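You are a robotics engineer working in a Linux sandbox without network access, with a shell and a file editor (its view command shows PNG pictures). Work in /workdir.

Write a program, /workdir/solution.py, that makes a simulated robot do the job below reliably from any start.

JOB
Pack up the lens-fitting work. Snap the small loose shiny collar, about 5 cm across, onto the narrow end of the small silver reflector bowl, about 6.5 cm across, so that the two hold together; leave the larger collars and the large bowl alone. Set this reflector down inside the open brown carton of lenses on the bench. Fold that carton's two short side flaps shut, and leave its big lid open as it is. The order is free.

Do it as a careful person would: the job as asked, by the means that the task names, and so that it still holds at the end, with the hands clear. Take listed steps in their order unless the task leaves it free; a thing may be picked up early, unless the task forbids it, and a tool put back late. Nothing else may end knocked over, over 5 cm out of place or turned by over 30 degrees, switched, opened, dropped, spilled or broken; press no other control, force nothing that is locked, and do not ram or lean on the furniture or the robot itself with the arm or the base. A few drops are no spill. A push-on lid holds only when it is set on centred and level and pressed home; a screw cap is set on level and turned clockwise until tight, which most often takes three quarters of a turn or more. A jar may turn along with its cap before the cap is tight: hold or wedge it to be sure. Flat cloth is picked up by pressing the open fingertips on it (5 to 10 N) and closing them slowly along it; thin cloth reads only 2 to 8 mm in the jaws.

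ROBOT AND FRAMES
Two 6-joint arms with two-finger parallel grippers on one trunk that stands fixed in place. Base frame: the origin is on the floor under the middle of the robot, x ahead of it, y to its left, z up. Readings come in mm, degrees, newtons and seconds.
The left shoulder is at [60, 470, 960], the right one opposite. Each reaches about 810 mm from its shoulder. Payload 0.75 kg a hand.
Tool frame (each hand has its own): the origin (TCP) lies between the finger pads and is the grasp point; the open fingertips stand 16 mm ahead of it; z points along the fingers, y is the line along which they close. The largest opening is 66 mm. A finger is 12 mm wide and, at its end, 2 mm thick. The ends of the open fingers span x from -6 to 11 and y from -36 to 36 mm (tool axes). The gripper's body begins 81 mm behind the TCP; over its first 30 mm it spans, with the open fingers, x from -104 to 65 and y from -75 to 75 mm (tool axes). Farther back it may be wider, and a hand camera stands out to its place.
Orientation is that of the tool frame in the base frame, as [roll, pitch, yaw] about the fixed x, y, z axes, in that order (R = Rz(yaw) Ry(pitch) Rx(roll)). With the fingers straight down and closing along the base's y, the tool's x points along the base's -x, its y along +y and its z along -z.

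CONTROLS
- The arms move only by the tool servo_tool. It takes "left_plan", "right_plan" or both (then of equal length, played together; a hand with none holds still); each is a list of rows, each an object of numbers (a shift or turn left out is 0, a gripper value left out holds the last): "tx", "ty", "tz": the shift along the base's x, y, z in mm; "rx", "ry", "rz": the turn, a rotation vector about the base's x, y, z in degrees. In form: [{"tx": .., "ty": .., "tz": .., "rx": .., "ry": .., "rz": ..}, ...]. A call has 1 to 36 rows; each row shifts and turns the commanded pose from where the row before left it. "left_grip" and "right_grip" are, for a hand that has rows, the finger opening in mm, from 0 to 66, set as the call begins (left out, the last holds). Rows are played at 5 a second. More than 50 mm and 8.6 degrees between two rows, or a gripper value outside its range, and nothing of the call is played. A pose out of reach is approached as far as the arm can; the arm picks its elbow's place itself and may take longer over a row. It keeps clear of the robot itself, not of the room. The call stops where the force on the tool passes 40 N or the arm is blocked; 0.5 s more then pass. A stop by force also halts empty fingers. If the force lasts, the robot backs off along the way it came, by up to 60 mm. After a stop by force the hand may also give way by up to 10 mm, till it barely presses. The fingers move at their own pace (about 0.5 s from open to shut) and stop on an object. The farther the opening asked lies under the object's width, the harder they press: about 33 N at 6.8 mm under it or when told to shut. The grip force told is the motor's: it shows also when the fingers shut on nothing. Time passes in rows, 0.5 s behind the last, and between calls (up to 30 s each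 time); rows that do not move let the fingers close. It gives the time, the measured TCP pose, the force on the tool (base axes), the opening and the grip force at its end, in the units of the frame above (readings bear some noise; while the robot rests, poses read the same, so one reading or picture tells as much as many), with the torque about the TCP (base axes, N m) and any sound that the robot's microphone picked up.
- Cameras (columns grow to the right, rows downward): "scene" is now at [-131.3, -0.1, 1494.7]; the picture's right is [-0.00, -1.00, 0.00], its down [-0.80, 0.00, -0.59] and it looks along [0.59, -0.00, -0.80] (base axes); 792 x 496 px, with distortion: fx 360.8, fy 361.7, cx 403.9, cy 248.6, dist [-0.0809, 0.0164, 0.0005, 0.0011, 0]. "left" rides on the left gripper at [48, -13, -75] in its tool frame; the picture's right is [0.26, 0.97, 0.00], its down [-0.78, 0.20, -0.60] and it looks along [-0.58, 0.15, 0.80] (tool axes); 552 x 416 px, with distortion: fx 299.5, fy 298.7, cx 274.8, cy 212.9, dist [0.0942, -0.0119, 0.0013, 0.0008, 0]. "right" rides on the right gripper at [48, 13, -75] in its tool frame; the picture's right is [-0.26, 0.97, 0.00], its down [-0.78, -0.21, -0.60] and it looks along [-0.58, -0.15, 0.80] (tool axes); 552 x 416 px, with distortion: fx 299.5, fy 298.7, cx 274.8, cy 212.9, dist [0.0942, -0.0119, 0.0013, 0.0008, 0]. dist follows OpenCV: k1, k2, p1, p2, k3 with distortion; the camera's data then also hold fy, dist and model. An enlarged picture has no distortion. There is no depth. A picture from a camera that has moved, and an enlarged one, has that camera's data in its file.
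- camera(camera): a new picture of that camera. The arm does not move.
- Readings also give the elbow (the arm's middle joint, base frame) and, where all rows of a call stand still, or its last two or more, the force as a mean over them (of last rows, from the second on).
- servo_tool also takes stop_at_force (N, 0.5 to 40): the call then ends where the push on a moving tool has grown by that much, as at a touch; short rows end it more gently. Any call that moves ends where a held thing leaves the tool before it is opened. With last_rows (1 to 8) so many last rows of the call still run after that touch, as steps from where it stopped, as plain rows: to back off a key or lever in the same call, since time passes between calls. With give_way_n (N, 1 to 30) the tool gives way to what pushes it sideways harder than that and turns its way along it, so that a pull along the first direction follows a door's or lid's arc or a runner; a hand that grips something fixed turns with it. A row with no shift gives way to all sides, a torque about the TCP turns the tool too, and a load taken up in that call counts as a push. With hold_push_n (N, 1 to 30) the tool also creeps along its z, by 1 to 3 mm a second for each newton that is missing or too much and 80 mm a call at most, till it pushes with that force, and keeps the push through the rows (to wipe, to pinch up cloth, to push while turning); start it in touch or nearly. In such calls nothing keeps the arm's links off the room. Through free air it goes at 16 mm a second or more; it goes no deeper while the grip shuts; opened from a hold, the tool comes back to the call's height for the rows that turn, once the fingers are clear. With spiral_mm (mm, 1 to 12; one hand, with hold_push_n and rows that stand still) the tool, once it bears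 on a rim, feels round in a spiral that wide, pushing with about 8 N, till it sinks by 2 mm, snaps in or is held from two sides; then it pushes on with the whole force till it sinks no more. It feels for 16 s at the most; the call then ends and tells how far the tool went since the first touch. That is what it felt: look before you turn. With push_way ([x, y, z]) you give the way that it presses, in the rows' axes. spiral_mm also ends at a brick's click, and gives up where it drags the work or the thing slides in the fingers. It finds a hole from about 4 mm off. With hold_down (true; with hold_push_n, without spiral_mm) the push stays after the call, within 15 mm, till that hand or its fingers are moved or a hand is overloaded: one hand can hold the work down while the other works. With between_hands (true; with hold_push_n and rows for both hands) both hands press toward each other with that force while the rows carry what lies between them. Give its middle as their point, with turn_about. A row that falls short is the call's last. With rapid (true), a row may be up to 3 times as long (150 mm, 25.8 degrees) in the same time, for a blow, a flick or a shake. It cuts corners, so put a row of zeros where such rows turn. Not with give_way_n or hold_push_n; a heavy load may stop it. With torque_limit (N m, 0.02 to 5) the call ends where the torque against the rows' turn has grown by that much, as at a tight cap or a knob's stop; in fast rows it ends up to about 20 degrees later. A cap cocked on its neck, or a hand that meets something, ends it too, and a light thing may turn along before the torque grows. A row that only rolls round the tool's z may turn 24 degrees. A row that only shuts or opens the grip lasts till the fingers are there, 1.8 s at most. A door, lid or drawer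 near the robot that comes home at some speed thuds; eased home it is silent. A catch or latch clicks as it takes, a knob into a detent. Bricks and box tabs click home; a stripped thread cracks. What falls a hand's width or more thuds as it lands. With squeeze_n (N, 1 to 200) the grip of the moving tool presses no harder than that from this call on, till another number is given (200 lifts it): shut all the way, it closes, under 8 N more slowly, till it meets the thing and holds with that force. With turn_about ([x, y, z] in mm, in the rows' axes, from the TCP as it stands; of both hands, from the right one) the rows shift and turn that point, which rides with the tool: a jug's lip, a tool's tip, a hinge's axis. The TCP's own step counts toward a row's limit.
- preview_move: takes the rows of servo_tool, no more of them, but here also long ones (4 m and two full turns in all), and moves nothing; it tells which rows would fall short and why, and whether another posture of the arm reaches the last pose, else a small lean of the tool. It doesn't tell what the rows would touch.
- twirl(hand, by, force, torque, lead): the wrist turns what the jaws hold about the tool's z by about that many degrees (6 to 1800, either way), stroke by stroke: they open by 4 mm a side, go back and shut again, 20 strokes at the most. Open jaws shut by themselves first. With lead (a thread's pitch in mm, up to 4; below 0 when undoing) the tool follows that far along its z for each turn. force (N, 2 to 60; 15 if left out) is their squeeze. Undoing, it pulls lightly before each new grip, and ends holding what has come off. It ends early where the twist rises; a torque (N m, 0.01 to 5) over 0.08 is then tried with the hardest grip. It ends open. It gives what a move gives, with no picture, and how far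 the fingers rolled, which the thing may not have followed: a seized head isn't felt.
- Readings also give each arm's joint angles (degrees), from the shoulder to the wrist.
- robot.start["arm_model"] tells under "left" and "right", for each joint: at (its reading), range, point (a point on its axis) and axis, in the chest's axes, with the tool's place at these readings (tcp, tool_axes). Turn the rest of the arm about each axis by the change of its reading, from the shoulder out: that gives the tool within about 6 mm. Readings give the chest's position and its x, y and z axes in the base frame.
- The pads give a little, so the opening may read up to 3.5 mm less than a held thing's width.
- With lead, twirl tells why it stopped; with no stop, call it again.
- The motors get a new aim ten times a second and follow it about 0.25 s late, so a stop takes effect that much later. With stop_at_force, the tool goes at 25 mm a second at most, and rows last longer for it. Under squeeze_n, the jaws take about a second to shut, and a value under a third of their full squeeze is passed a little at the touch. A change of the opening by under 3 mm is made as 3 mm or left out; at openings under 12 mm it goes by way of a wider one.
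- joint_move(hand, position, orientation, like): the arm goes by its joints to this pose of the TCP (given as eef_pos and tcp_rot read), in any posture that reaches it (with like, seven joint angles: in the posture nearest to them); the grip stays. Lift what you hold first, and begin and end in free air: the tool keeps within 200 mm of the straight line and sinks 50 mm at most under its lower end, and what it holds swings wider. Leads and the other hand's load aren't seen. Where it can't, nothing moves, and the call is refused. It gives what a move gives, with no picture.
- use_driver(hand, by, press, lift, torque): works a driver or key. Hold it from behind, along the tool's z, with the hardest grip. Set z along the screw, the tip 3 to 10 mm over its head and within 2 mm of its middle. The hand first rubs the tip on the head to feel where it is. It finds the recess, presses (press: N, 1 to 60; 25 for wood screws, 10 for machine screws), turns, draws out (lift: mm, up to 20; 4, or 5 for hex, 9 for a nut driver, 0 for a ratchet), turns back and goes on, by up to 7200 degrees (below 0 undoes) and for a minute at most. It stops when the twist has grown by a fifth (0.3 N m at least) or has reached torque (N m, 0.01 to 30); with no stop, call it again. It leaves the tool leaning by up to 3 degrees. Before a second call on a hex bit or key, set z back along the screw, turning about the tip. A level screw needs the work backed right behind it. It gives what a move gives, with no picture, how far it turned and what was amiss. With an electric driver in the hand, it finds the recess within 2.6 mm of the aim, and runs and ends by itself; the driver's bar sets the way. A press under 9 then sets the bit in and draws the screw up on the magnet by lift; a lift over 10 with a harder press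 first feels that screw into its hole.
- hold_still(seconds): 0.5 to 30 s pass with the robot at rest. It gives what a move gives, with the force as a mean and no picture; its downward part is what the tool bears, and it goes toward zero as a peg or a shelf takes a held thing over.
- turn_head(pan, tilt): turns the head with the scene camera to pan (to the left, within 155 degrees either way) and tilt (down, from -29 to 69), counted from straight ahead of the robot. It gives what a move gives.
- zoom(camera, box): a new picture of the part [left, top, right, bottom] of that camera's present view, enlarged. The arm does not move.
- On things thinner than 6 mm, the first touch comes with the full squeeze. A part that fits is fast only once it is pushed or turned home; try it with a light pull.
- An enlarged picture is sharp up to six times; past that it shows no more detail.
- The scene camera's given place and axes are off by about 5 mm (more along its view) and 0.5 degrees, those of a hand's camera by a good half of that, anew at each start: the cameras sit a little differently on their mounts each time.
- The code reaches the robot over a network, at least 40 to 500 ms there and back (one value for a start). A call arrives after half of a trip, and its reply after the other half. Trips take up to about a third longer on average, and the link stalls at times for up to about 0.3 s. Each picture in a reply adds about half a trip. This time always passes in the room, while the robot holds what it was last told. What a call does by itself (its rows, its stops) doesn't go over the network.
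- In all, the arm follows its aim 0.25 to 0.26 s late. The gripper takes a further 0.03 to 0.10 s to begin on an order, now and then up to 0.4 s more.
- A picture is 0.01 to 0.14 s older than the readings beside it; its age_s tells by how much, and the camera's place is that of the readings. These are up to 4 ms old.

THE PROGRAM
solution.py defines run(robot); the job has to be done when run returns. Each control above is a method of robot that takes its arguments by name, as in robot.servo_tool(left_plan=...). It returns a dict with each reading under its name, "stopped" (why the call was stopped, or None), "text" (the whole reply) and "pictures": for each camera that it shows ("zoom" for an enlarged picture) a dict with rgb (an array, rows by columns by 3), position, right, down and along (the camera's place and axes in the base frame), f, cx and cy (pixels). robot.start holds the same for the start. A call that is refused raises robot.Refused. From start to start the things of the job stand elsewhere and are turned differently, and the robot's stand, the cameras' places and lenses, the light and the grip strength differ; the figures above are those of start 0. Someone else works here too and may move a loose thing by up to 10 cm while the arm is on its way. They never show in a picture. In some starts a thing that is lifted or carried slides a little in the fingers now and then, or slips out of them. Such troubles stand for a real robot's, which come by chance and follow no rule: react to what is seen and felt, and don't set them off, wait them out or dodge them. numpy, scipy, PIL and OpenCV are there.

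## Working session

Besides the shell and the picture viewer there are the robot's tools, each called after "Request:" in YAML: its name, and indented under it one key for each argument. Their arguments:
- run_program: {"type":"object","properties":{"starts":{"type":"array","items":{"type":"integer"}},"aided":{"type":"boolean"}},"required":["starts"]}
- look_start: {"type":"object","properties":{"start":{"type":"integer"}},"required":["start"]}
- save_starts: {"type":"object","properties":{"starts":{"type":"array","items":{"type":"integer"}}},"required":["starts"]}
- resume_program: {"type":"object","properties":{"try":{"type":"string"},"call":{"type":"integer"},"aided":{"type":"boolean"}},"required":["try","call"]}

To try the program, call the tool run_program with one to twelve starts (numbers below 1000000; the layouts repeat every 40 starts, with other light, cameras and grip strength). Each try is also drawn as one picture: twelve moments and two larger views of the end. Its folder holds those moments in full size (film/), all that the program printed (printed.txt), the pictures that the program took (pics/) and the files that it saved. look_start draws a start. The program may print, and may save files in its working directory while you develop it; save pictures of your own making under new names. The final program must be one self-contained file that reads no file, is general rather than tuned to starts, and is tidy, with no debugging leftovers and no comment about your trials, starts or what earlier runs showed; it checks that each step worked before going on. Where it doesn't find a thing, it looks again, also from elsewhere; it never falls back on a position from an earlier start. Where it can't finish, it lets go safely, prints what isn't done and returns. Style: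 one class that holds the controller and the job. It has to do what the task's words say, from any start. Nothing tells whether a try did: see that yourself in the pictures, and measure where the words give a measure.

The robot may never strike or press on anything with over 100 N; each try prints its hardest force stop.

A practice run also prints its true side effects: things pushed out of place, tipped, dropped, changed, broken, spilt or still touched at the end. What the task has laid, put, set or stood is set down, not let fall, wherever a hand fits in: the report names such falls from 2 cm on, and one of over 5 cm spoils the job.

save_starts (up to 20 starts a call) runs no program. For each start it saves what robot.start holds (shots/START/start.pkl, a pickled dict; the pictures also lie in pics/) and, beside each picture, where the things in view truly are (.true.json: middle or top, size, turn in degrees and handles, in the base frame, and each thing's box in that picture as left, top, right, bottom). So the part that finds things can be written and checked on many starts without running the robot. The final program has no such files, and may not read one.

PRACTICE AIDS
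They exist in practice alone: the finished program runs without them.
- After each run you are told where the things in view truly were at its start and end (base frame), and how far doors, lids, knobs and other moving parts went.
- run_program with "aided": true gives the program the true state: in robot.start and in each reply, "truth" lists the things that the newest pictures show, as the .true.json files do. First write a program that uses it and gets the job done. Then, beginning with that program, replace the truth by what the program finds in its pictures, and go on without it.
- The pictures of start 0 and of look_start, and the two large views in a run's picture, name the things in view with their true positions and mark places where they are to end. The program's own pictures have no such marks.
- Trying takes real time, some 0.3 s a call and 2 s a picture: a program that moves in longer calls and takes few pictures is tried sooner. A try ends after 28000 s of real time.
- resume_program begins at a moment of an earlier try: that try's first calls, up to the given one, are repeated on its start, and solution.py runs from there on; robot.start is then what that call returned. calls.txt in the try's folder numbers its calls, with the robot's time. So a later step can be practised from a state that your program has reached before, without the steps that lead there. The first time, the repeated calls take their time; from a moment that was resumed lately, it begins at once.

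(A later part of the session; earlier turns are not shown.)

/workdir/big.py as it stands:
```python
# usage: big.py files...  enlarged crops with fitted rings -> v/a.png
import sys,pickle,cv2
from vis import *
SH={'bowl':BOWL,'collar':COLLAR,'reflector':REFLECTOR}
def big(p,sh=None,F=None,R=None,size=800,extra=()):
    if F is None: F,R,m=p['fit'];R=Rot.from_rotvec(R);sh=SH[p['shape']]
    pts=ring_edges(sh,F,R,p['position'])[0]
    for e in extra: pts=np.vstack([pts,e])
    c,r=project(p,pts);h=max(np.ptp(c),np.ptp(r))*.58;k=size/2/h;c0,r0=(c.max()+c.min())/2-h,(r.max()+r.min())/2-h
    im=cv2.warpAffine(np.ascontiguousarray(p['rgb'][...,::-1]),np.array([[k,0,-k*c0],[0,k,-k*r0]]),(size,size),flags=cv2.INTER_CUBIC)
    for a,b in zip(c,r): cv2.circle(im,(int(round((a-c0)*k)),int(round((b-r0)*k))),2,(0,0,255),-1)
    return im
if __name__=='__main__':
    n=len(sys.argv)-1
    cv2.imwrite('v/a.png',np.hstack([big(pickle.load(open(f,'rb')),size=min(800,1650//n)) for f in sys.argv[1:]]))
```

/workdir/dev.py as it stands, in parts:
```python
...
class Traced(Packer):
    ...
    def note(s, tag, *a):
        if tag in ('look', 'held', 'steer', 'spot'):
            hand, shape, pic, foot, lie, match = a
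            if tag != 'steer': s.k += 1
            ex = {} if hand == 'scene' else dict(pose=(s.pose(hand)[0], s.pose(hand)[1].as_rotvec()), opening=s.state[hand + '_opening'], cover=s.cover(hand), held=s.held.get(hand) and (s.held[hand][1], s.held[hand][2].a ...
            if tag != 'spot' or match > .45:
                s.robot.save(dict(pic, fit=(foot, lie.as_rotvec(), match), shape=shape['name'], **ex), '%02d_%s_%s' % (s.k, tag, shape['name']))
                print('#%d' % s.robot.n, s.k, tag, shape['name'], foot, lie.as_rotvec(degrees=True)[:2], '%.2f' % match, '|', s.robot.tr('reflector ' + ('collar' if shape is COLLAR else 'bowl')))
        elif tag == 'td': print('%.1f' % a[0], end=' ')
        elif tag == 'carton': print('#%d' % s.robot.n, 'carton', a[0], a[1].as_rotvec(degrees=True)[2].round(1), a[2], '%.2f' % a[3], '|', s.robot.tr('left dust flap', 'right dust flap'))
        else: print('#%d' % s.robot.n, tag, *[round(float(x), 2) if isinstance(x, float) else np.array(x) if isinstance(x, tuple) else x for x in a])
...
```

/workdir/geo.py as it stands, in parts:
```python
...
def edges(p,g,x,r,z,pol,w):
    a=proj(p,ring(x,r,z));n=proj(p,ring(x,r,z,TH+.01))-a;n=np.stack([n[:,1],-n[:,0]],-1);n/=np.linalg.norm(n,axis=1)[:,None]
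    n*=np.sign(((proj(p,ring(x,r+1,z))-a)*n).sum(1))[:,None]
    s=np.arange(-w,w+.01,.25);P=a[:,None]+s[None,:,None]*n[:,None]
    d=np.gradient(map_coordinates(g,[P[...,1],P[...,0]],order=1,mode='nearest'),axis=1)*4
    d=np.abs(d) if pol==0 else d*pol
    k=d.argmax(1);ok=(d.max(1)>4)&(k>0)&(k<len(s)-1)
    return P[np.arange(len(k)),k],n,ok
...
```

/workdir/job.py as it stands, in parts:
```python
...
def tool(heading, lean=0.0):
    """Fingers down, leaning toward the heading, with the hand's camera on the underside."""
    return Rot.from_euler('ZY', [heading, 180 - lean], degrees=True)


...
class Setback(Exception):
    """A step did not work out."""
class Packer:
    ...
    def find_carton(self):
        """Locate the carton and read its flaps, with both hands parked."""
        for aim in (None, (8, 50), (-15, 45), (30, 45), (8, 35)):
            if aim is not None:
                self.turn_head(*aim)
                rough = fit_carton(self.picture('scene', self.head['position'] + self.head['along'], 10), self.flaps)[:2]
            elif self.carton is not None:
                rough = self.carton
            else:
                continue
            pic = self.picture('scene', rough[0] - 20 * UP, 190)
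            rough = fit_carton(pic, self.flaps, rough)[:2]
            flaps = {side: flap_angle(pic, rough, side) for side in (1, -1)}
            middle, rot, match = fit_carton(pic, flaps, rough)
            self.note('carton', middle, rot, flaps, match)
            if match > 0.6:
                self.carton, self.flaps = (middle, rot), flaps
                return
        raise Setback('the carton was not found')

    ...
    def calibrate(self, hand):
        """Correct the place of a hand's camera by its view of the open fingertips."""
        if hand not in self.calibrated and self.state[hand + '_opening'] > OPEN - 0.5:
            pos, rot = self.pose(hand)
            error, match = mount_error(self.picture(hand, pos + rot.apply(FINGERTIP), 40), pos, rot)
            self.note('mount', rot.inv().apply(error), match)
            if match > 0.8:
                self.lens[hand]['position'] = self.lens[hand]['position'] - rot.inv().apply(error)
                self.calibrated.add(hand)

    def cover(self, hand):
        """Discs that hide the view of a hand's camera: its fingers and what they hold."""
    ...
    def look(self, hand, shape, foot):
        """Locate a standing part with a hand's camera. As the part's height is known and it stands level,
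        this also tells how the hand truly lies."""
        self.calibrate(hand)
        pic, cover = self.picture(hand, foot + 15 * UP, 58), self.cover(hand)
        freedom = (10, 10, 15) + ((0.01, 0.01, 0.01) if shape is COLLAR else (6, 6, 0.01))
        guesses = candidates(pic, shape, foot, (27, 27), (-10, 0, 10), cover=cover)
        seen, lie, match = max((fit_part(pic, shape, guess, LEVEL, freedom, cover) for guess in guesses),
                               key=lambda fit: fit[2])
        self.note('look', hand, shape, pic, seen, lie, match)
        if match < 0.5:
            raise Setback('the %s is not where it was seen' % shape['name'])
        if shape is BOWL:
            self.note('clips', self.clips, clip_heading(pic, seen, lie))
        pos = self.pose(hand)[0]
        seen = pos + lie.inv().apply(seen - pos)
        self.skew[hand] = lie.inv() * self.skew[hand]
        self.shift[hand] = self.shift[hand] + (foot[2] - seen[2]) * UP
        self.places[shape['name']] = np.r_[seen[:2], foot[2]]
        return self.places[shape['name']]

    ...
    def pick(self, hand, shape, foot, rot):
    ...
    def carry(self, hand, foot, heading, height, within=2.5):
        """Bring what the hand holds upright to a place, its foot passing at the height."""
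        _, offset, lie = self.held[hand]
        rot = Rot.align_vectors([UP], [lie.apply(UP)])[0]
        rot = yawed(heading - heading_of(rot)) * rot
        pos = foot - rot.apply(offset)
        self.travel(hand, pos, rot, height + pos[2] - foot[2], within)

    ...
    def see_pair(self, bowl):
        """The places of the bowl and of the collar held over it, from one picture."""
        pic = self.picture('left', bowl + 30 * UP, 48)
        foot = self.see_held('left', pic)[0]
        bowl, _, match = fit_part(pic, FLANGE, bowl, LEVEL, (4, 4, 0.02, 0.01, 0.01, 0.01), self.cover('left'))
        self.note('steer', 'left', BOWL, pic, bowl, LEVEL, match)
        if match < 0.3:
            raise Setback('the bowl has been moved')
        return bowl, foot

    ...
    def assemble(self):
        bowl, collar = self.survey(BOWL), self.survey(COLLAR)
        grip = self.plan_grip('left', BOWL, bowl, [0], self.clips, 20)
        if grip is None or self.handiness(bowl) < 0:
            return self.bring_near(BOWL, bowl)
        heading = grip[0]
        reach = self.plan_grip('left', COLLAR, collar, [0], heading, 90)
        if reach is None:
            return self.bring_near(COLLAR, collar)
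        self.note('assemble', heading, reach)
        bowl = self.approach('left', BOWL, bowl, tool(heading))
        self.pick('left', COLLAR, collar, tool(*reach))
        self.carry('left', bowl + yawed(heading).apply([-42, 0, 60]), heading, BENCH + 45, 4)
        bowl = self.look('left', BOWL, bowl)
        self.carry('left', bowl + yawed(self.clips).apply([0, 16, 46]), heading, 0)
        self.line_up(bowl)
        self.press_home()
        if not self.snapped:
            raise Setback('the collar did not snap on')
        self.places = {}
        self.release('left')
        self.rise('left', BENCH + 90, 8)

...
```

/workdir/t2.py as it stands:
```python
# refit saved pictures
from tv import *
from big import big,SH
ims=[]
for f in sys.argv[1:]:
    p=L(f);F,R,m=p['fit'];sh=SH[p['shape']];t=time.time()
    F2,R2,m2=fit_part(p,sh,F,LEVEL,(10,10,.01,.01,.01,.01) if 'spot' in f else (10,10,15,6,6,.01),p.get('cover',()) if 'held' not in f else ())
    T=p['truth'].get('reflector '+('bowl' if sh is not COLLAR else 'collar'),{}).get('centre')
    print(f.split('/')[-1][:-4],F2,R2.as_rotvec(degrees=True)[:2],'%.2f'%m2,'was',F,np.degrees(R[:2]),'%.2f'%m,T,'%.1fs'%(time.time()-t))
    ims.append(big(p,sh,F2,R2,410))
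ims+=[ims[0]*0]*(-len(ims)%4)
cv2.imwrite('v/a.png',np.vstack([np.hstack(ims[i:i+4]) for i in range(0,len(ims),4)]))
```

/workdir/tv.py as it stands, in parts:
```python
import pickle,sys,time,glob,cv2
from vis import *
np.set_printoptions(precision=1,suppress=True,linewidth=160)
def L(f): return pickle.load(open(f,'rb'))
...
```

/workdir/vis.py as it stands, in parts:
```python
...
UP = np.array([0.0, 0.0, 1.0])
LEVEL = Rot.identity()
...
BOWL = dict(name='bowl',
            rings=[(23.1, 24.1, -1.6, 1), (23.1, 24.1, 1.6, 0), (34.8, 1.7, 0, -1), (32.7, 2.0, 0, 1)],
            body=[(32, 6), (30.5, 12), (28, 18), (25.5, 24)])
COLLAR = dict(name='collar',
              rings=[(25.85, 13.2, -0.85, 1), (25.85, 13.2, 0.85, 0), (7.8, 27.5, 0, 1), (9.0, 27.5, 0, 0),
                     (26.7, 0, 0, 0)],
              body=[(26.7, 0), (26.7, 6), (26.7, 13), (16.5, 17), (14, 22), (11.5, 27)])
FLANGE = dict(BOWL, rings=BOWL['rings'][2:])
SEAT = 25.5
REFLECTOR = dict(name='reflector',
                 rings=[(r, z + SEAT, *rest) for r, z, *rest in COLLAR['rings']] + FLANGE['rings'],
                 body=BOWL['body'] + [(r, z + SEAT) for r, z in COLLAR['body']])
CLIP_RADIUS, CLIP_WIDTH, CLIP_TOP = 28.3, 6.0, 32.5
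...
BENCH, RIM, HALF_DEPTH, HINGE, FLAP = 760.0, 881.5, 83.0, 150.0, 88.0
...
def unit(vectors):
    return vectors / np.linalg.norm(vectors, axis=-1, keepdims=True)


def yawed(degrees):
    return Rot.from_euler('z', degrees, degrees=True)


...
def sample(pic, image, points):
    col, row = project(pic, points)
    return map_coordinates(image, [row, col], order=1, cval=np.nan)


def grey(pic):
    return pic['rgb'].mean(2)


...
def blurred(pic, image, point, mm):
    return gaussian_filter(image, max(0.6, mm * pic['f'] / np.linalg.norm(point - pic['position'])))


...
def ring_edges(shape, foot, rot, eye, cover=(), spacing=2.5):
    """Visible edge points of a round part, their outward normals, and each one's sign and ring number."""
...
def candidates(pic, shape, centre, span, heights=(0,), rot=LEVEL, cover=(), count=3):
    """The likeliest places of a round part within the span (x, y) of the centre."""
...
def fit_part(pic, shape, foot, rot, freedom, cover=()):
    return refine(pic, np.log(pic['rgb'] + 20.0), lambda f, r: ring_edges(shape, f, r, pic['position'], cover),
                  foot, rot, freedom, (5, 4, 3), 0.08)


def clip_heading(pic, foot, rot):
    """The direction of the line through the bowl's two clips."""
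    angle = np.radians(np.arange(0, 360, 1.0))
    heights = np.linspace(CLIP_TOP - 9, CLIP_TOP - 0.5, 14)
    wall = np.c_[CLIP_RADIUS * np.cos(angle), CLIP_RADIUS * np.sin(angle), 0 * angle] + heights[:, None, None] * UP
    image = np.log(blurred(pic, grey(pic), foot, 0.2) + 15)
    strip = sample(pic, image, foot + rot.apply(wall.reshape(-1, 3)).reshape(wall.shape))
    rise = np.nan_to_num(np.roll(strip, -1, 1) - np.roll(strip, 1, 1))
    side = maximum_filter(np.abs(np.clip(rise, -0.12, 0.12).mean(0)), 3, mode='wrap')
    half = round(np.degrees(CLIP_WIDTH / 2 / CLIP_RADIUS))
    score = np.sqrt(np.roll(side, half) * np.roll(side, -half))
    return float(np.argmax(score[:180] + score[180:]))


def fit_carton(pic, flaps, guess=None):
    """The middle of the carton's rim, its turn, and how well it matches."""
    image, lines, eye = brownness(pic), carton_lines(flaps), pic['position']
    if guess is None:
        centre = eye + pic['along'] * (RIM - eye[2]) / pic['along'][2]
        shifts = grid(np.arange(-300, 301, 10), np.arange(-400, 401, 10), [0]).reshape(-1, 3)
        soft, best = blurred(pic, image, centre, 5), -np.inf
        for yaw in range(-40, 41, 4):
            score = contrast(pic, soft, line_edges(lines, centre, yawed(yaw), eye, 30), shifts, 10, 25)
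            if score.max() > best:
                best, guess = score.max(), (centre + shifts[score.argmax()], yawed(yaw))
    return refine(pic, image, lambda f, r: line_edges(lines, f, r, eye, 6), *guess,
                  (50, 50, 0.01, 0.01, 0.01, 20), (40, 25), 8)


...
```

View /workdir/v/a.png

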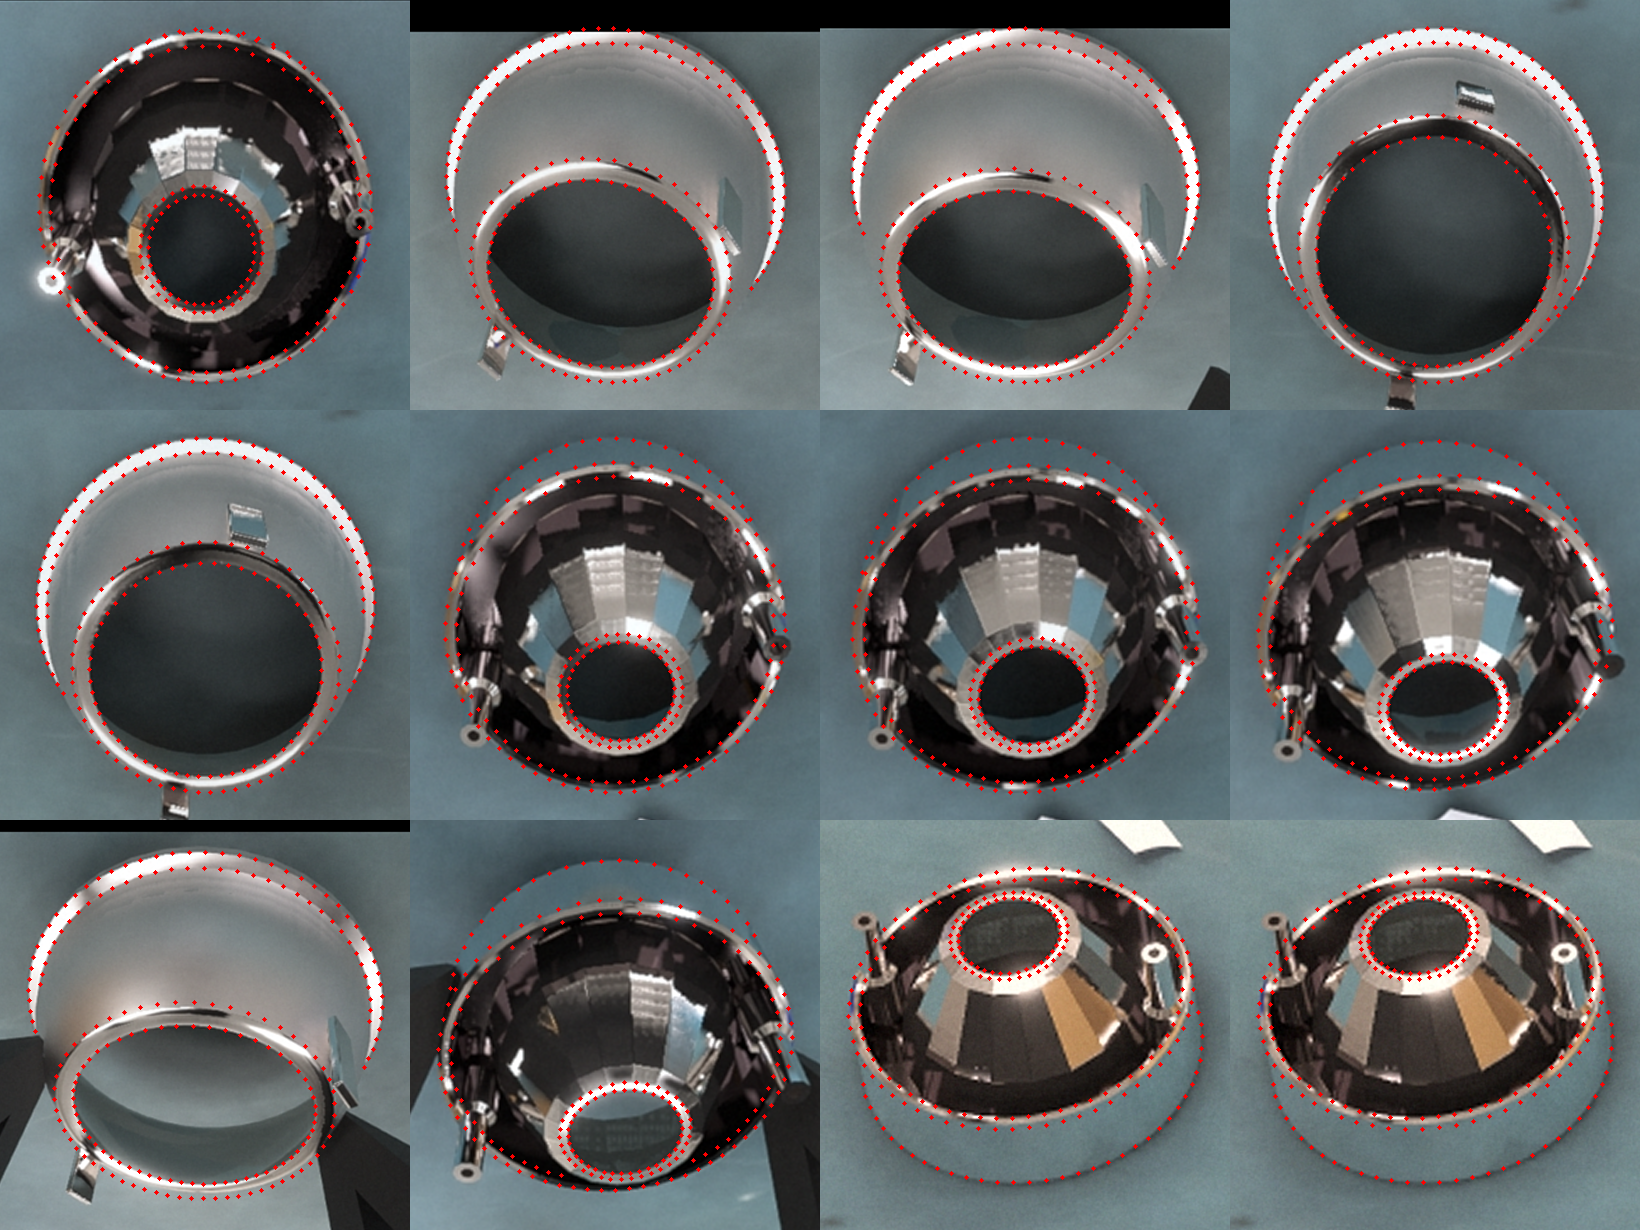

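```bash
cd /workdir && cat > t3.py <<'EOF'
from tv import *
from big import big
import vis
fs=[(f,BOWL) for f in sorted(glob.glob('runs/006_start4/bowl?.pkl')+glob.glob('runs/013_start2/b?.pkl')+glob.glob('runs/017_start0/*look_bowl.pkl'))]+[(f,COLLAR) for f in sorted(glob.glob('runs/005_start4/col?.pkl')+glob.glob('runs/013_start2/c?.pkl')+glob.glob('runs/017_start0/*look_collar.pkl'))]
ims=[];res={}
for f,sh in fs:
    p=L(f);T=p['truth'].get('reflector '+sh['name']);X=p['fit'][0] if 'fit' in p else np.r_[T['centre'][:2],760.]
    c=candidates(p,sh,X,(30,30),(-10,0,10))[0]
    F,R,m=fit_part(p,sh,c,LEVEL,(10,10,15,6,6,.01))
    if '013' in f: ims.append(big(p,sh,F,R,540));print(f,p['f'],p['rgb'].shape)
    pts,n,s,num=ring_edges(sh,F,R,p['position']);off=np.linspace(-1,1,41)
    img=np.log(p['rgb']+20.)
    pr=np.stack([sample(p,gaussian_filter(img[...,k],.7),pts[:,None]+off[:,None]*n[:,None]) for k in range(3)])
    ri=np.nan_to_num(pr[...,4:]-pr[...,:-4]);ri=np.where(s[:,None]==0,np.sqrt((ri**2).mean(0)),s[:,None]*ri.mean(0))
    b=ri.argmax(1);ok=(b>0)&(b<36)&(ri.max(1)>.04)
    print(f[5:-4].ljust(28),'%.2f'%m,' '.join('%+.2f(%.2f)'%(np.median(off[2+b][ok&(num==k)]) if (ok&(num==k)).any() else 0,ok[num==k].mean()) for k in np.unique(num)))
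cv2.imwrite('v/a.png',np.vstack([np.hstack(ims[:3]),np.hstack(ims[3:6])]))
EOF
python3 t3.py
```

```text
006_start4/bowl0             0.77 +0.05(0.91) -0.20(0.72) +0.00(1.00) -0.05(0.95)
006_start4/bowl1             0.82 +0.10(0.81) -0.50(0.91) +0.00(1.00) +0.10(1.00)
006_start4/bowl2             0.72 +0.05(1.00) -0.60(0.67) +0.00(1.00) +0.00(0.97)
006_start4/bowl3             0.68 +0.00(0.97) -0.62(0.55) -0.02(0.92) +0.05(1.00)
006_start4/bowl4             0.67 +0.10(1.00) -0.25(0.31) -0.05(0.98) +0.05(0.93)
runs/013_start2/b0.pkl 299.5 (416, 552, 3)
013_start2/b0                0.45 -0.15(0.90) +0.00(0.45) +0.15(0.91) -0.25(0.53)
runs/013_start2/b1.pkl 299.5 (416, 552, 3)
013_start2/b1                0.51 -0.10(1.00) +0.00(0.64) +0.20(0.93) -0.25(0.72)
runs/013_start2/b2.pkl 299.5 (416, 552, 3)
013_start2/b2                0.46 +0.05(0.95) -0.20(0.62) +0.15(0.96) -0.20(0.85)
017_start0/06_look_bowl      0.74 +0.05(1.00) -0.30(0.48) +0.05(0.87) +0.00(0.85)
017_start0/07_look_bowl      0.77 +0.05(1.00) -0.45(0.47) +0.05(0.94) +0.00(0.84)
017_start0/11_look_bowl      0.66 -0.05(0.74) -0.60(0.79) +0.00(0.97) -0.17(1.00)
017_start0/12_look_bowl      0.76 +0.00(0.93) -0.40(0.59) +0.00(1.00) -0.05(0.97)
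005_start4/col5              0.77 +0.10(0.91) -0.20(0.78) +0.00(0.86) -0.10(0.41) +0.10(0.88)
005_start4/col6              0.72 +0.15(0.78) -0.17(0.97) -0.05(0.95) +0.00(0.76) -0.15(1.00)
005_start4/col7              0.70 +0.25(0.98) -0.37(0.62) +0.10(1.00) -0.75(0.46) +0.05(0.97)
005_start4/col8              0.67 +0.05(1.00) -0.57(0.59) +0.05(1.00) -0.70(0.62) +0.05(0.94)
005_start4/col9              0.69 +0.00(0.94) -0.62(0.70) +0.05(1.00) -0.75(0.65) +0.10(1.00)
runs/013_start2/c0.pkl 299.5 (416, 552, 3)
013_start2/c0                0.38 -0.10(0.94) +0.05(0.33) +0.25(0.27) -0.15(0.38) -0.15(0.62)
runs/013_start2/c1.pkl 299.5 (416, 552, 3)
013_start2/c1                0.43 -0.05(0.95) -0.05(0.36) -0.27(0.65) -0.25(0.41) -0.55(0.35)
runs/013_start2/c2.pkl 299.5 (416, 552, 3)
013_start2/c2                0.44 +0.00(0.91) -0.25(0.35) -0.35(1.00) -0.47(0.11) +0.00(0.00)
017_start0/02_look_collar    0.80 +0.05(0.86) -0.42(0.91) +0.00(0.35) -0.15(0.84) -0.42(0.67)
017_start0/13_look_collar    0.69 +0.10(0.95) -0.25(0.77) -0.05(0.89) -0.07(0.22) +0.10(0.71)
017_start0/14_look_collar    0.66 +0.30(0.97) -0.10(0.56) -0.05(1.00) +0.00(0.00) +0.05(0.52)
017_start0/15_look_collar    0.69 +0.40(0.86) -0.10(0.55) -0.05(1.00) +0.10(0.22) +0.03(0.77)
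```

View /workdir/v/a.png

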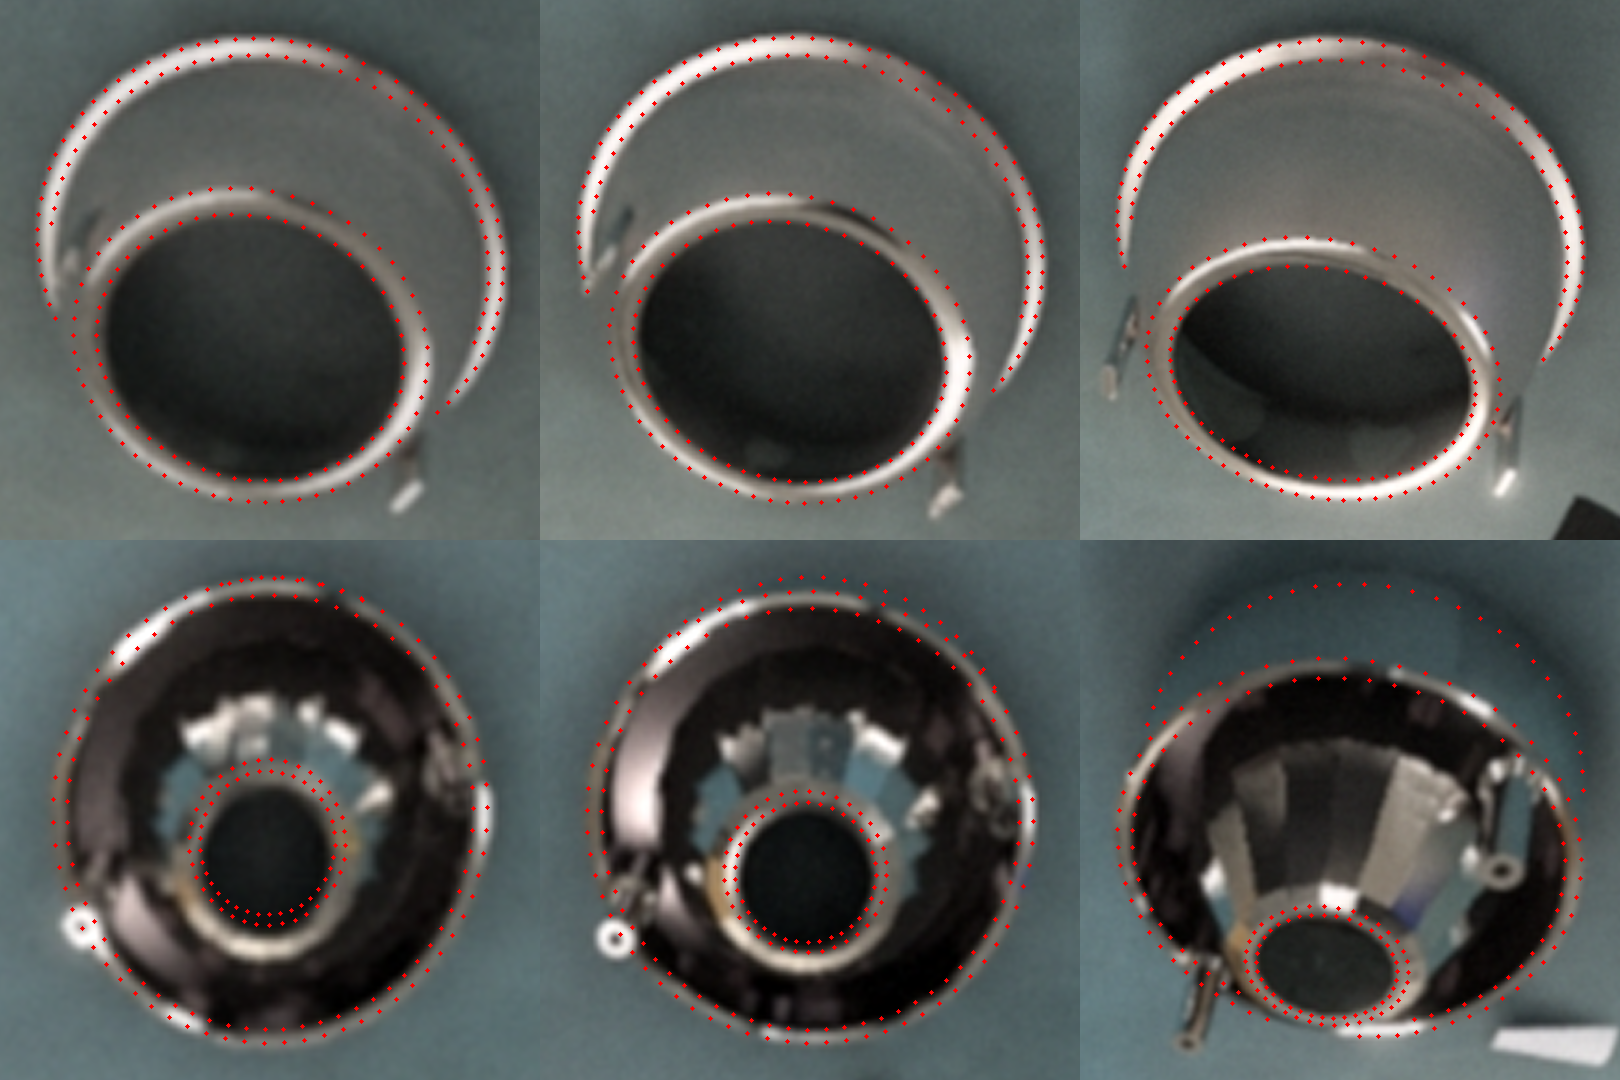

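```bash
cd /workdir && python3 - <<'EOF'
v=open('vis.py').read()
v=v.replace("(23.1, 24.1, -1.6, 1), (23.1, 24.1, 1.6, 0)","(23.1, 24.1, -1.55, 1), (23.1, 24.1, 1.3, 0)").replace("(25.85, 13.2, -0.85, 1), (25.85, 13.2, 0.85, 0)","(25.85, 13.2, -0.72, 1), (25.85, 13.2, 0.68, 0)")
v=v.replace("FLANGE = dict(BOWL, rings=BOWL['rings'][2:])\n","").replace("FLANGE['rings']","BOWL['rings'][2:]")
open('vis.py','w').write(v)
s=open('job.py').read()
s=s.replace("freedom = (10, 10, 15) + ((0.01, 0.01, 0.01) if shape is COLLAR else (6, 6, 0.01))\n        guesses","guesses")
s=s.replace("fit_part(pic, shape, guess, LEVEL, freedom, cover)","fit_part(pic, shape, guess, LEVEL, (10, 10, 15, 5, 5, 0.01), cover)")
s=s.replace("        if match < 0.5:\n            raise Setback('the %s is not where","        if match < 0.4:\n            raise Setback('the %s is not where")
s=s.replace("            if match > 0.6:\n                if shape is BOWL","            if match > 0.42:\n                if shape is BOWL")
s=s.replace("fit_part(pic, FLANGE, bowl, LEVEL, (4, 4, 0.02, 0.01, 0.01, 0.01), self.cover('left'))","fit_part(pic, BOWL, bowl, LEVEL, (4, 4, 0.02, 0.01, 0.01, 0.01), self.cover('left'))")
s=s.replace('''        self.pick('left', COLLAR, collar, tool(*reach))
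        self.carry('left', bowl + yawed(heading).apply([-42, 0, 60]), heading, BENCH + 45, 4)
        bowl = self.look('left', BOWL, bowl)
        self.carry('left', bowl + yawed(self.clips).apply([0, 16, 46]), heading, 0)
''','''        at_bowl = self.skew['left'], self.shift['left']
        self.pick('left', COLLAR, collar, tool(*reach))
        self.skew['left'], self.shift['left'] = at_bowl
        self.carry('left', bowl + yawed(self.clips).apply([0, 16, 48]), heading, BENCH + 48)
''')
s=s.replace("            if match > 0.8:\n","            if match > 0.75:\n")
open('job.py','w').write(s)
d=open('dev.py').read().replace("match > .45","match > .3")
open('dev.py','w').write(d)
EOF
cat vis.py job.py dev.py > solution.py && python3 -c "import solution"
```

```text
(no output)
```

Request:
run_program:
  starts: [0]
  aided: true

```text
start 0: the program ran to its end; ended at 520 s after 347 calls; force stops 0; side effects: none; picture: runs/018_start0/film.png
truly, at the start (base frame, mm): reflector bowl middle [622.0, 203.0, 776.0], turned 97.0 degrees; lens carton top [462.0, -68.0, 764.0], turned -90.0 degrees; right dust flap middle [428.0, -255.0, 870.0], turned to 196.1 degrees (shut 0.0, open 190.0); left dust flap middle [495.0, 121.0, 869.0], turned to 193.4 degrees (shut 0.0, open 190.0); lens carton lid middle [330.0, -44.0, 819.0], turned to 232.2 degrees (shut 0.0, open 190.0); lens middle [405.0, -134.0, 790.0], turned -83.0 degrees; lens middle [407.0, -134.0, 787.0], turned -76.0 degrees; lens middle [407.0, -135.0, 784.0], turned -87.0 degrees; lens middle [389.0, -179.0, 779.0], turned -59.0 degrees; lens middle [405.0, -134.0, 781.0], turned -23.0 degrees; lens middle [406.0, -135.0, 778.0], turned -66.0 degrees; lens middle [415.0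, -85.0, 787.0], turned -73.0 degrees; lens middle [406.0, -133.0, 775.0], turned -82.0 degrees; lens middle [415.0, -87.0, 784.0], turned -78.0 degrees; lens middle [416.0, -85.0, 781.0], turned -77.0 degrees; lens middle [415.0, -86.0, 778.0], turned -4.0 degrees
truly, at the end (base frame, mm): reflector bowl middle [485.0, -98.0, 809.0], turned -165.0 degrees; right dust flap middle [443.0, -172.0, 882.0], turned to -0.0 degrees (shut 0.0, open 190.0); left dust flap middle [480.0, 39.0, 880.0], turned to -0.0 degrees (shut 0.0, open 190.0); right direction switch middle [504.0, -418.0, 1143.0], slid to -0.0 (shut 0.0, open 10.0); electric screwdriver middle [526.0, -405.0, 1085.0], turned -60.0 degrees; right start lever middle [538.0, -426.0, 1057.0], turned to -0.0 degrees (shut 0.0, open 4.0); right torque collar middle [525.0, -405.0, 971.0], turned to 60.0 degrees (shut 0.0, open 200.0); right driver bit middle [524.0, -405.0, 917.0], turned to -0.0 degrees (shut 0.0, open 360.0); tissue paper middle [463.0, -315.0, 762.0], its own corners [[424.0, -296.0, 762.0], [445.0, -355.0, 762.0], [503.0, -333.0, 762.0], [482.0, -275.0, 762.0]], 100% lying open
truly, parts that move: right dust flap turns from 0 (shut) to 190 (open) degrees: 196.1 at the start, 0 to 197 on the way, -0 at the end; left dust flap turns from 0 (shut) to 190 (open) degrees: 193.4 at the start, -0 to 193.4 on the way, -0 at the end; lens carton lid turns from 0 (shut) to 190 (open) degrees: 232.2 at the start, 232.2 to 233.5 on the way, 233.5 at the end; right direction switch slides from 0 (shut) to 10 (open) mm: -0 at the start, -0 to -0 on the way, -0 at the end; right torque collar turns from 0 (shut) to 200 (open) degrees: 60 at the start, 60 to 60 on the way, 60 at the end; right driver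 bit turns from 0 (shut) to 360 (open) degrees: -0 at the start, -0 to -0 on the way, -0 at the end; right start lever turns from 0 (shut) to 4 (open) degrees: -0 at the start, -0 to -0 on the way, -0 at the end
. 0.] 0.78 | bowl [[531.0, 439.0, 776.0], -3.0, 0]
#202    err 0 29 [ 0.7  0.4 -0. ]
#204 34 held collar [531.5 438.  788.3] [ 0.5 -0.1] 0.69 | collar [[531.0, 439.0, 802.0], -91.0, 1]
#204 34 steer bowl [531.3 437.6 760. ] [0. 0.] 0.75 | bowl [[531.0, 439.0, 776.0], -3.0, 0]
#204    err 0 29 [0.2 0.4 0.7]
#205    press [-0.3  0.  -0.9] [14.7, -1.0, -1.9]
#206    press [ 0.5 -0.2 -1. ] [8.7, -1.0, 0.8]
#207    press [ 1.4 -0.3 -1.4] [10.5, -0.7, 2.5]
#208    press [ 1.5 -0.2 -2.4] [13.8, -1.6, 7.7]
#209    press [ 1.6 -0.2 -2.8] [12.9, -0.8, 10.2]
  #210 heard snap
#210    press [ 1.6 -0.3 -3. ] [11.9, -0.6, 13.0]
#217 carton [458.8 -67.7 881.5] -10.2 {1: 0.0, -1: 195.0} 0.84 | l [-0.0] r [196.8]
#223 37 spot reflector [533.  437.7 760. ] [ 0. -0.] 0.59 | bowl [[532.0, 439.0, 776.0], -3.0, 0]
#223 plan [-47.8  20. ] [51.1 30. ] 40.51 [36.1 20. ]
#227 38 look reflector [534.4 434.6 761.4] [-0.2  0.2] 0.76 | bowl [[532.0, 439.0, 776.0], -3.0, 0]
#232 39 look reflector [534.8 434.8 760. ] [-0.   0.1] 0.77 | bowl [[532.0, 439.0, 776.0], -3.0, 0]
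#238 width 51.4
#240 40 held reflector [536.9 434.4 778.8] [-0.2 -0.2] 0.67 | bowl [[535.0, 438.0, 795.0], -3.0, 0]
-0.6 -1.2 2.9 6.1 4.6 -0.3 -0.4 #253 stood [460.7  26.2 880.4]
#260 carton [458.7 -67.7 881.5] -10.2 {1: 2.0, -1: 195.0} 0.83 | l [-0.0] r [196.9]
#262 41 spot reflector [458.5  30.4 882.5] [-0. -0.] 0.54 | bowl [[461.0, 30.0, 897.0], -87.0, 1]
#268 mount [-3.1 -2.2  2. ] 0.94
#269 42 look reflector [459.5  25.8 879.7] [0.6 3. ] 0.68 | bowl [[461.0, 30.0, 897.0], -87.0, 1]
#274 43 look reflector [457.8  30.6 881.1] [-0.7  0.2] 0.65 | bowl [[461.0, 30.0, 897.0], -87.0, 1]
#276 44 look reflector [458.   31.5 881.7] [0.1 0.1] 0.65 | bowl [[461.0, 30.0, 897.0], -87.0, 1]
#280 width 51.3
#282 45 held reflector [458.8  33.3 901. ] [-0.4  0.2] 0.64 | bowl [[462.0, 33.0, 916.0], -88.0, 0]
#282 stow [ 30.  -30.  -93.5] -10 30 16.27
-1.3 -0.5 -0.6 2.6 2.3 1.4 1.2 0.2 2.0 1.3 0.5 1.3 1.0 1.3 2.1 2.5 2.6 0.4 0.1 #308 stood [ 486.8 -101.   794.2]
#316 carton [458.3 -67.6 881.5] -10.2 {1: 0.0, -1: 195.0} 0.84 | l [-0.0] r [197.0]
1.8 1.0 1.6 4.0   #336 heard thud
3.2 0.2 0.1 0.0 0.0 #345 carton [459.  -67.3 881.5] -9.9 {1: 0.0, -1: 2.0} 0.77 | l [-0.0] r [-0.0]
#347 carton [459.  -66.8 881.5] -10.0 {1: 0.0, -1: 2.0} 0.78 | l [-0.0] r [-0.0]
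head [-13.4  -1.5   0. ] flaps {1: 0.0, -1: 2.0} skew [array([-2. ,  1.4, -0. ]), array([ 0. , -3.3, -0. ])] {'left': array([ 0. ,  0. , -2.1]), 'right': array([-5.8,  5.4,  1.9])}
```

```bash
cd /workdir && cp solution.py good1.py && sed -n '9,75p' runs/018_start0/printed.txt | grep -v 'held collar' | cut -c1-130
```

```text
#59 carton [458.7 -67.7 881.5] -10.2 {1: 2.0, -1: 195.0} 0.84 | l [-0.0] r [196.8]
#62 4 spot bowl [622.6 201.4 760. ] [-0.  0.] 0.65 | bowl [[622.0, 203.0, 776.0], 97.0, 0]
#65 5 spot collar [460.2 259.4 760. ] [-0.  0.] 0.61 | collar [[460.0, 260.0, 774.0], -90.0, 0]
#65 bring [-5.5 20. ] [531.3 335.9 760. ]
#70 6 look bowl [621.8 198.7 761.2] [ 0.1 -0.2] 0.78 | bowl [[622.0, 203.0, 776.0], 97.0, 0]
#70 clips 34.0 99.0
#73 7 look bowl [621.8 198.2 760.2] [-0.  -0.2] 0.78 | bowl [[622.0, 203.0, 776.0], 97.0, 0]
#73 clips 34.0 98.0
#76 width 56.9
#78 8 held bowl [622.3 199.3 773.2] [ 0.7 -0.3] 0.70 | bowl [[623.0, 203.0, 789.0], 97.0, 1]
5.6 2.5 4.2 0.9 0.8 0.6 0.3 #89 stood [531.  335.5 756.3]
#97 carton [458.7 -67.7 881.5] -10.2 {1: 0.0, -1: 195.0} 0.84 | l [-0.0] r [196.8]
#100 9 spot bowl [533.2 339.2 760. ] [0. 0.] 0.63 | bowl [[533.0, 340.0, 776.0], 48.0, 0]
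#103 10 spot collar [460.1 259.4 760. ] [-0.  0.] 0.59 | collar [[460.0, 260.0, 774.0], -90.0, 0]
#103 assemble 48.55 [48.2  0. ]
#108 11 look bowl [562.4 355.5 777.6] [0.6 1.5] 0.15 | bowl [[581.0, 354.0, 776.0], 47.0, 0]
Setback: the bowl is not where it was seen
#112 carton [458.8 -67.7 881.5] -10.2 {1: 2.0, -1: 195.0} 0.84 | l [-0.0] r [196.8]
#115 12 spot bowl [582.2 352.9 760. ] [-0.  0.] 0.64 | bowl [[581.0, 354.0, 776.0], 47.0, 0]
#118 13 spot collar [460.1 259.3 760. ] [-0.  0.] 0.59 | collar [[460.0, 260.0, 774.0], -90.0, 0]
#118 bring [47.4  0. ] [529.6 437.8 760. ]
#124 14 look bowl [579.8 354.5 758.8] [1.3 0.4] 0.66 | bowl [[581.0, 354.0, 776.0], 47.0, 0]
#124 clips 46.0 45.0
#126 15 look bowl [580.7 353.  760. ] [0.3 0.4] 0.66 | bowl [[581.0, 354.0, 776.0], 47.0, 0]
#126 clips 46.0 46.0
#131 width 55.9
#133 16 held bowl [580.2 353.4 774.6] [-0.2  0.9] 0.65 | bowl [[581.0, 355.0, 792.0], 47.0, 1]
-0.5 -0.4 0.1 3.0 1.1 1.5 1.8 0.3 0.7 #148 stood [532.2 436.7 761.2]
#155 carton [458.7 -67.7 881.5] -10.2 {1: 2.0, -1: 195.0} 0.84 | l [-0.0] r [196.8]
#158 17 spot bowl [531.7 437.5 760. ] [-0.  0.] 0.67 | bowl [[531.0, 439.0, 776.0], -3.0, 0]
#161 18 spot collar [460.1 259.3 760. ] [-0.  0.] 0.59 | collar [[460.0, 260.0, 774.0], -90.0, 0]
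#161 assemble -3.94 [-3.8  0. ]
#166 19 look bowl [531.1 436.5 760.5] [-0.9 -0.2] 0.68 | bowl [[531.0, 439.0, 776.0], -3.0, 0]
#166 clips 177.0 175.0
#171 20 look collar [460.9 257.5 759.4] [-0.5 -0.4] 0.69 | collar [[460.0, 260.0, 774.0], -90.0, 0]
#173 21 look collar [460.5 258.1 759.9] [0.2 0.2] 0.69 | collar [[460.0, 260.0, 774.0], -90.0, 0]
#178 width 51.4
#185 23 steer bowl [531.4 437.7 760. ] [0. 0.] 0.86 | bowl [[531.0, 439.0, 776.0], -3.0, 0]
#185    err 16 40 [ 0.3  1.  -9. ]
#187 24 steer bowl [531.5 437.8 760. ] [0. 0.] 0.84 | bowl [[531.0, 439.0, 776.0], -3.0, 0]
#187    err 16 40 [-0.6  1.2 -0.4]
#188 25 steer bowl [531.7 437.8 760. ] [0. 0.] 0.82 | bowl [[531.0, 439.0, 776.0], -3.0, 0]
#188    err 16 29.5 [ -0.8   1.  -11.2]
#190 26 steer bowl [531.4 437.4 760. ] [0. 0.] 0.85 | bowl [[531.0, 439.0, 776.0], -3.0, 0]
#190    err 16 29.5 [-2.1  1.2  2.5]
#192 27 steer bowl [531.6 437.6 760. ] [0. 0.] 0.82 | bowl [[531.0, 439.0, 776.0], -3.0, 0]
#192    err 16 29.5 [-3.3  0.5  3.3]
#194 28 steer bowl [531.5 437.7 760. ] [0. 0.] 0.84 | bowl [[531.0, 439.0, 776.0], -3.0, 0]
#194    err 16 29.5 [-0.3 -0.   0.8]
#195 29 steer bowl [531.3 437.7 760. ] [0. 0.] 0.83 | bowl [[531.0, 439.0, 776.0], -3.0, 0]
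#195    err 7 29.5 [-0.2 -9.   0.8]
#197 30 steer bowl [531.2 437.8 760. ] [0. 0.] 0.85 | bowl [[531.0, 439.0, 776.0], -3.0, 0]
#197    err 7 29.5 [-0.3 -1.8 -0.7]
#198 31 steer bowl [531.2 437.8 760. ] [0. 0.] 0.87 | bowl [[531.0, 439.0, 776.0], -3.0, 0]
#198    err 0 29 [-0.3 -8.7 -1.2]
#200 32 steer bowl [531.4 437.5 760. ] [0. 0.] 0.80 | bowl [[531.0, 439.0, 776.0], -3.0, 0]
```

View /workdir/runs/018_start0/film.png

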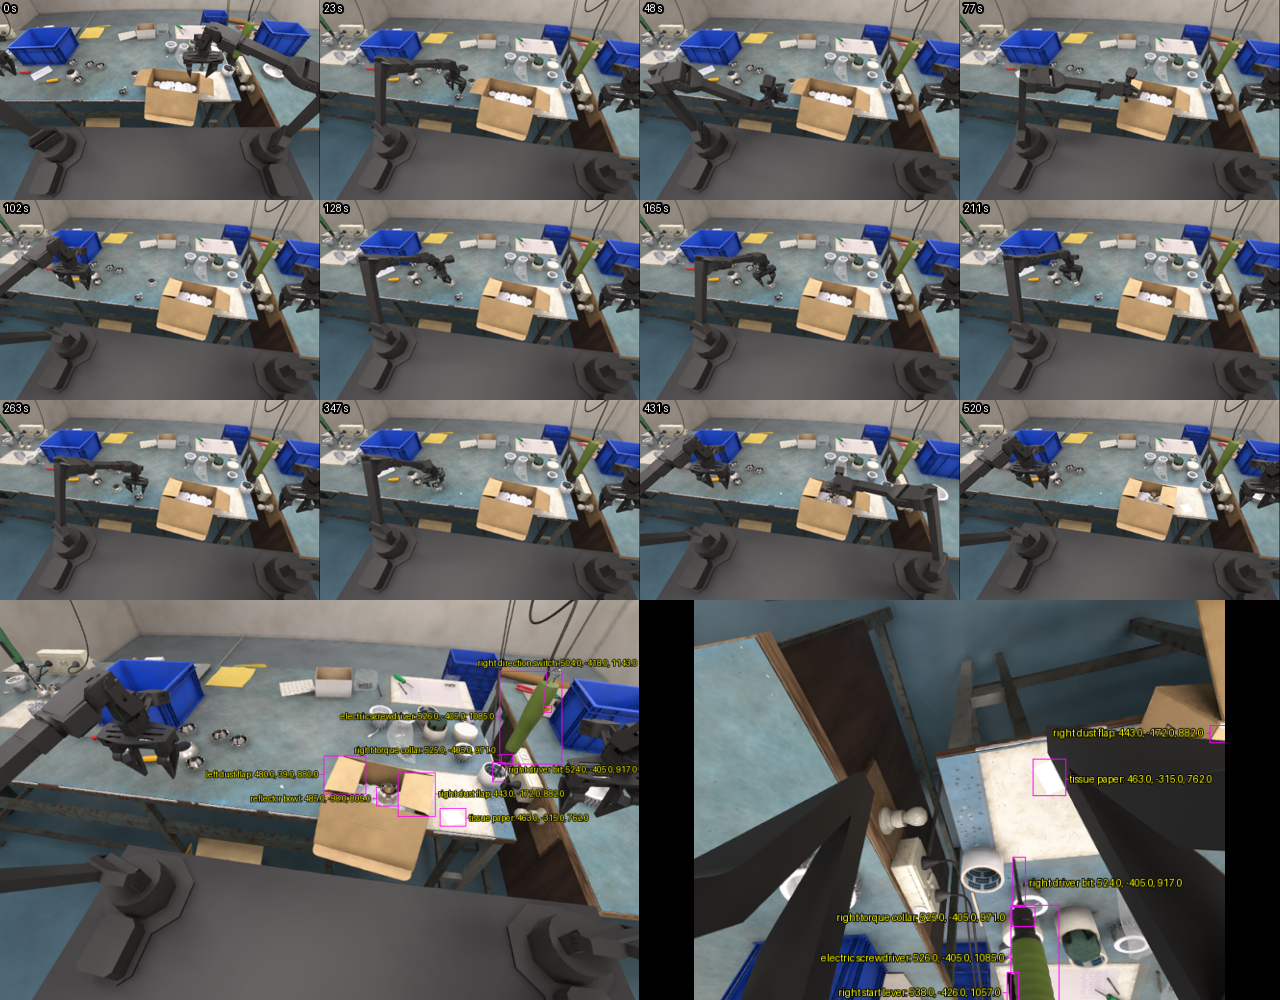

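```bash
cd /workdir && python3 - <<'EOF'
v=open('vis.py').read()
a=v.index('def clip_heading');b=v.index('def fit_carton')
v=v[:a]+'''def clip_heading(pic, foot, rot):
    """The direction of the line through the bowl's two clips, found by their upright edges."""
    angle = np.radians(np.arange(360))
    heights = np.linspace(CLIP_TOP - 9, CLIP_TOP - 0.5, 14)
    wall = np.c_[CLIP_RADIUS * np.cos(angle), CLIP_RADIUS * np.sin(angle), 0 * angle] + heights[:, None, None] * UP
    wall = foot + rot.apply(wall.reshape(-1, 3)).reshape(wall.shape)
    across = unit(np.cross(pic['position'] - wall, rot.apply(UP)))
    image = np.log(blurred(pic, grey(pic), foot, 0.2) + 15)
    strips = np.array([sample(pic, image, wall + offset * across) for offset in np.linspace(-1, 1, 7)])
    rise = np.nan_to_num(strips[2:] - strips[:-2])
    side = np.abs(np.clip(rise, -0.1, 0.1).mean(1)).max(0)
    half = round(np.degrees(CLIP_WIDTH / 2 / CLIP_RADIUS))
    score = gaussian_filter(np.sqrt(np.roll(side, half) * np.roll(side, -half)), 2, mode='wrap')
    return float(np.argmax(score[:180] + score[180:]))


'''+v[b:]
open('vis.py','w').write(v)
d=open('dev.py').read()
d=d.replace("import pickle\n","import pickle, builtins\nLOG = open('log.txt', 'w', buffering=1) if __name__ != 'solution' else None\ndef print(*a, **k):\n    builtins.print(*a, **k, file=LOG)\n    if str(a[0]).startswith(('Setback', 'head', 'Not')) or 'STOP' in str(a[0]): builtins.print(*a, **k)\n")
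open('dev.py','w').write(d)
EOF
cat > t4.py <<'EOF'
from tv import *
import vis_old
out=[]
for f in sorted(glob.glob('runs/*/*_look_bowl.pkl')+glob.glob('runs/*/*_spot_bowl.pkl')+glob.glob('runs/006_start4/bowl?.pkl')+glob.glob('runs/013_start2/b?.pkl')):
    p=L(f);T=p['truth']['reflector bowl']
    if 'fit' in p:
        if p['fit'][2]<.45: continue
        F,R=p['fit'][0],Rot.from_rotvec(p['fit'][1])
        if f<'runs/018': F,R,m=fit_part(p,BOWL,F,LEVEL,(10,10,.01,.01,.01,.01) if 'spot' in f else(10,10,15,6,6,.01))
    else: F,R,m=fit_part(p,BOWL,candidates(p,BOWL,np.r_[T['centre'][:2],760.],(30,30),(-10,0,10))[0],LEVEL,(10,10,15,6,6,.01))
    e=[(g(p,F,R)-T['yaw']+90)%180-90 for g in(clip_heading,vis_old.clip_heading)]
    out.append(e)
    if max(map(abs,e))>8: print(f,e)
out=np.array(out);print(len(out),np.abs(out).mean(0),(np.abs(out)>8).sum(0))
EOF
python3 t4.py
```

```text
runs/006_start4/bowl4.pkl [1.0, -18.0]
runs/013_start2/b2.pkl [-15.0, 2.0]
runs/017_start0/07_look_bowl.pkl [-2.0, 12.0]
runs/018_start0/04_spot_bowl.pkl [8.0, -63.0]
26 [2.3 5.4] [1 3]
```

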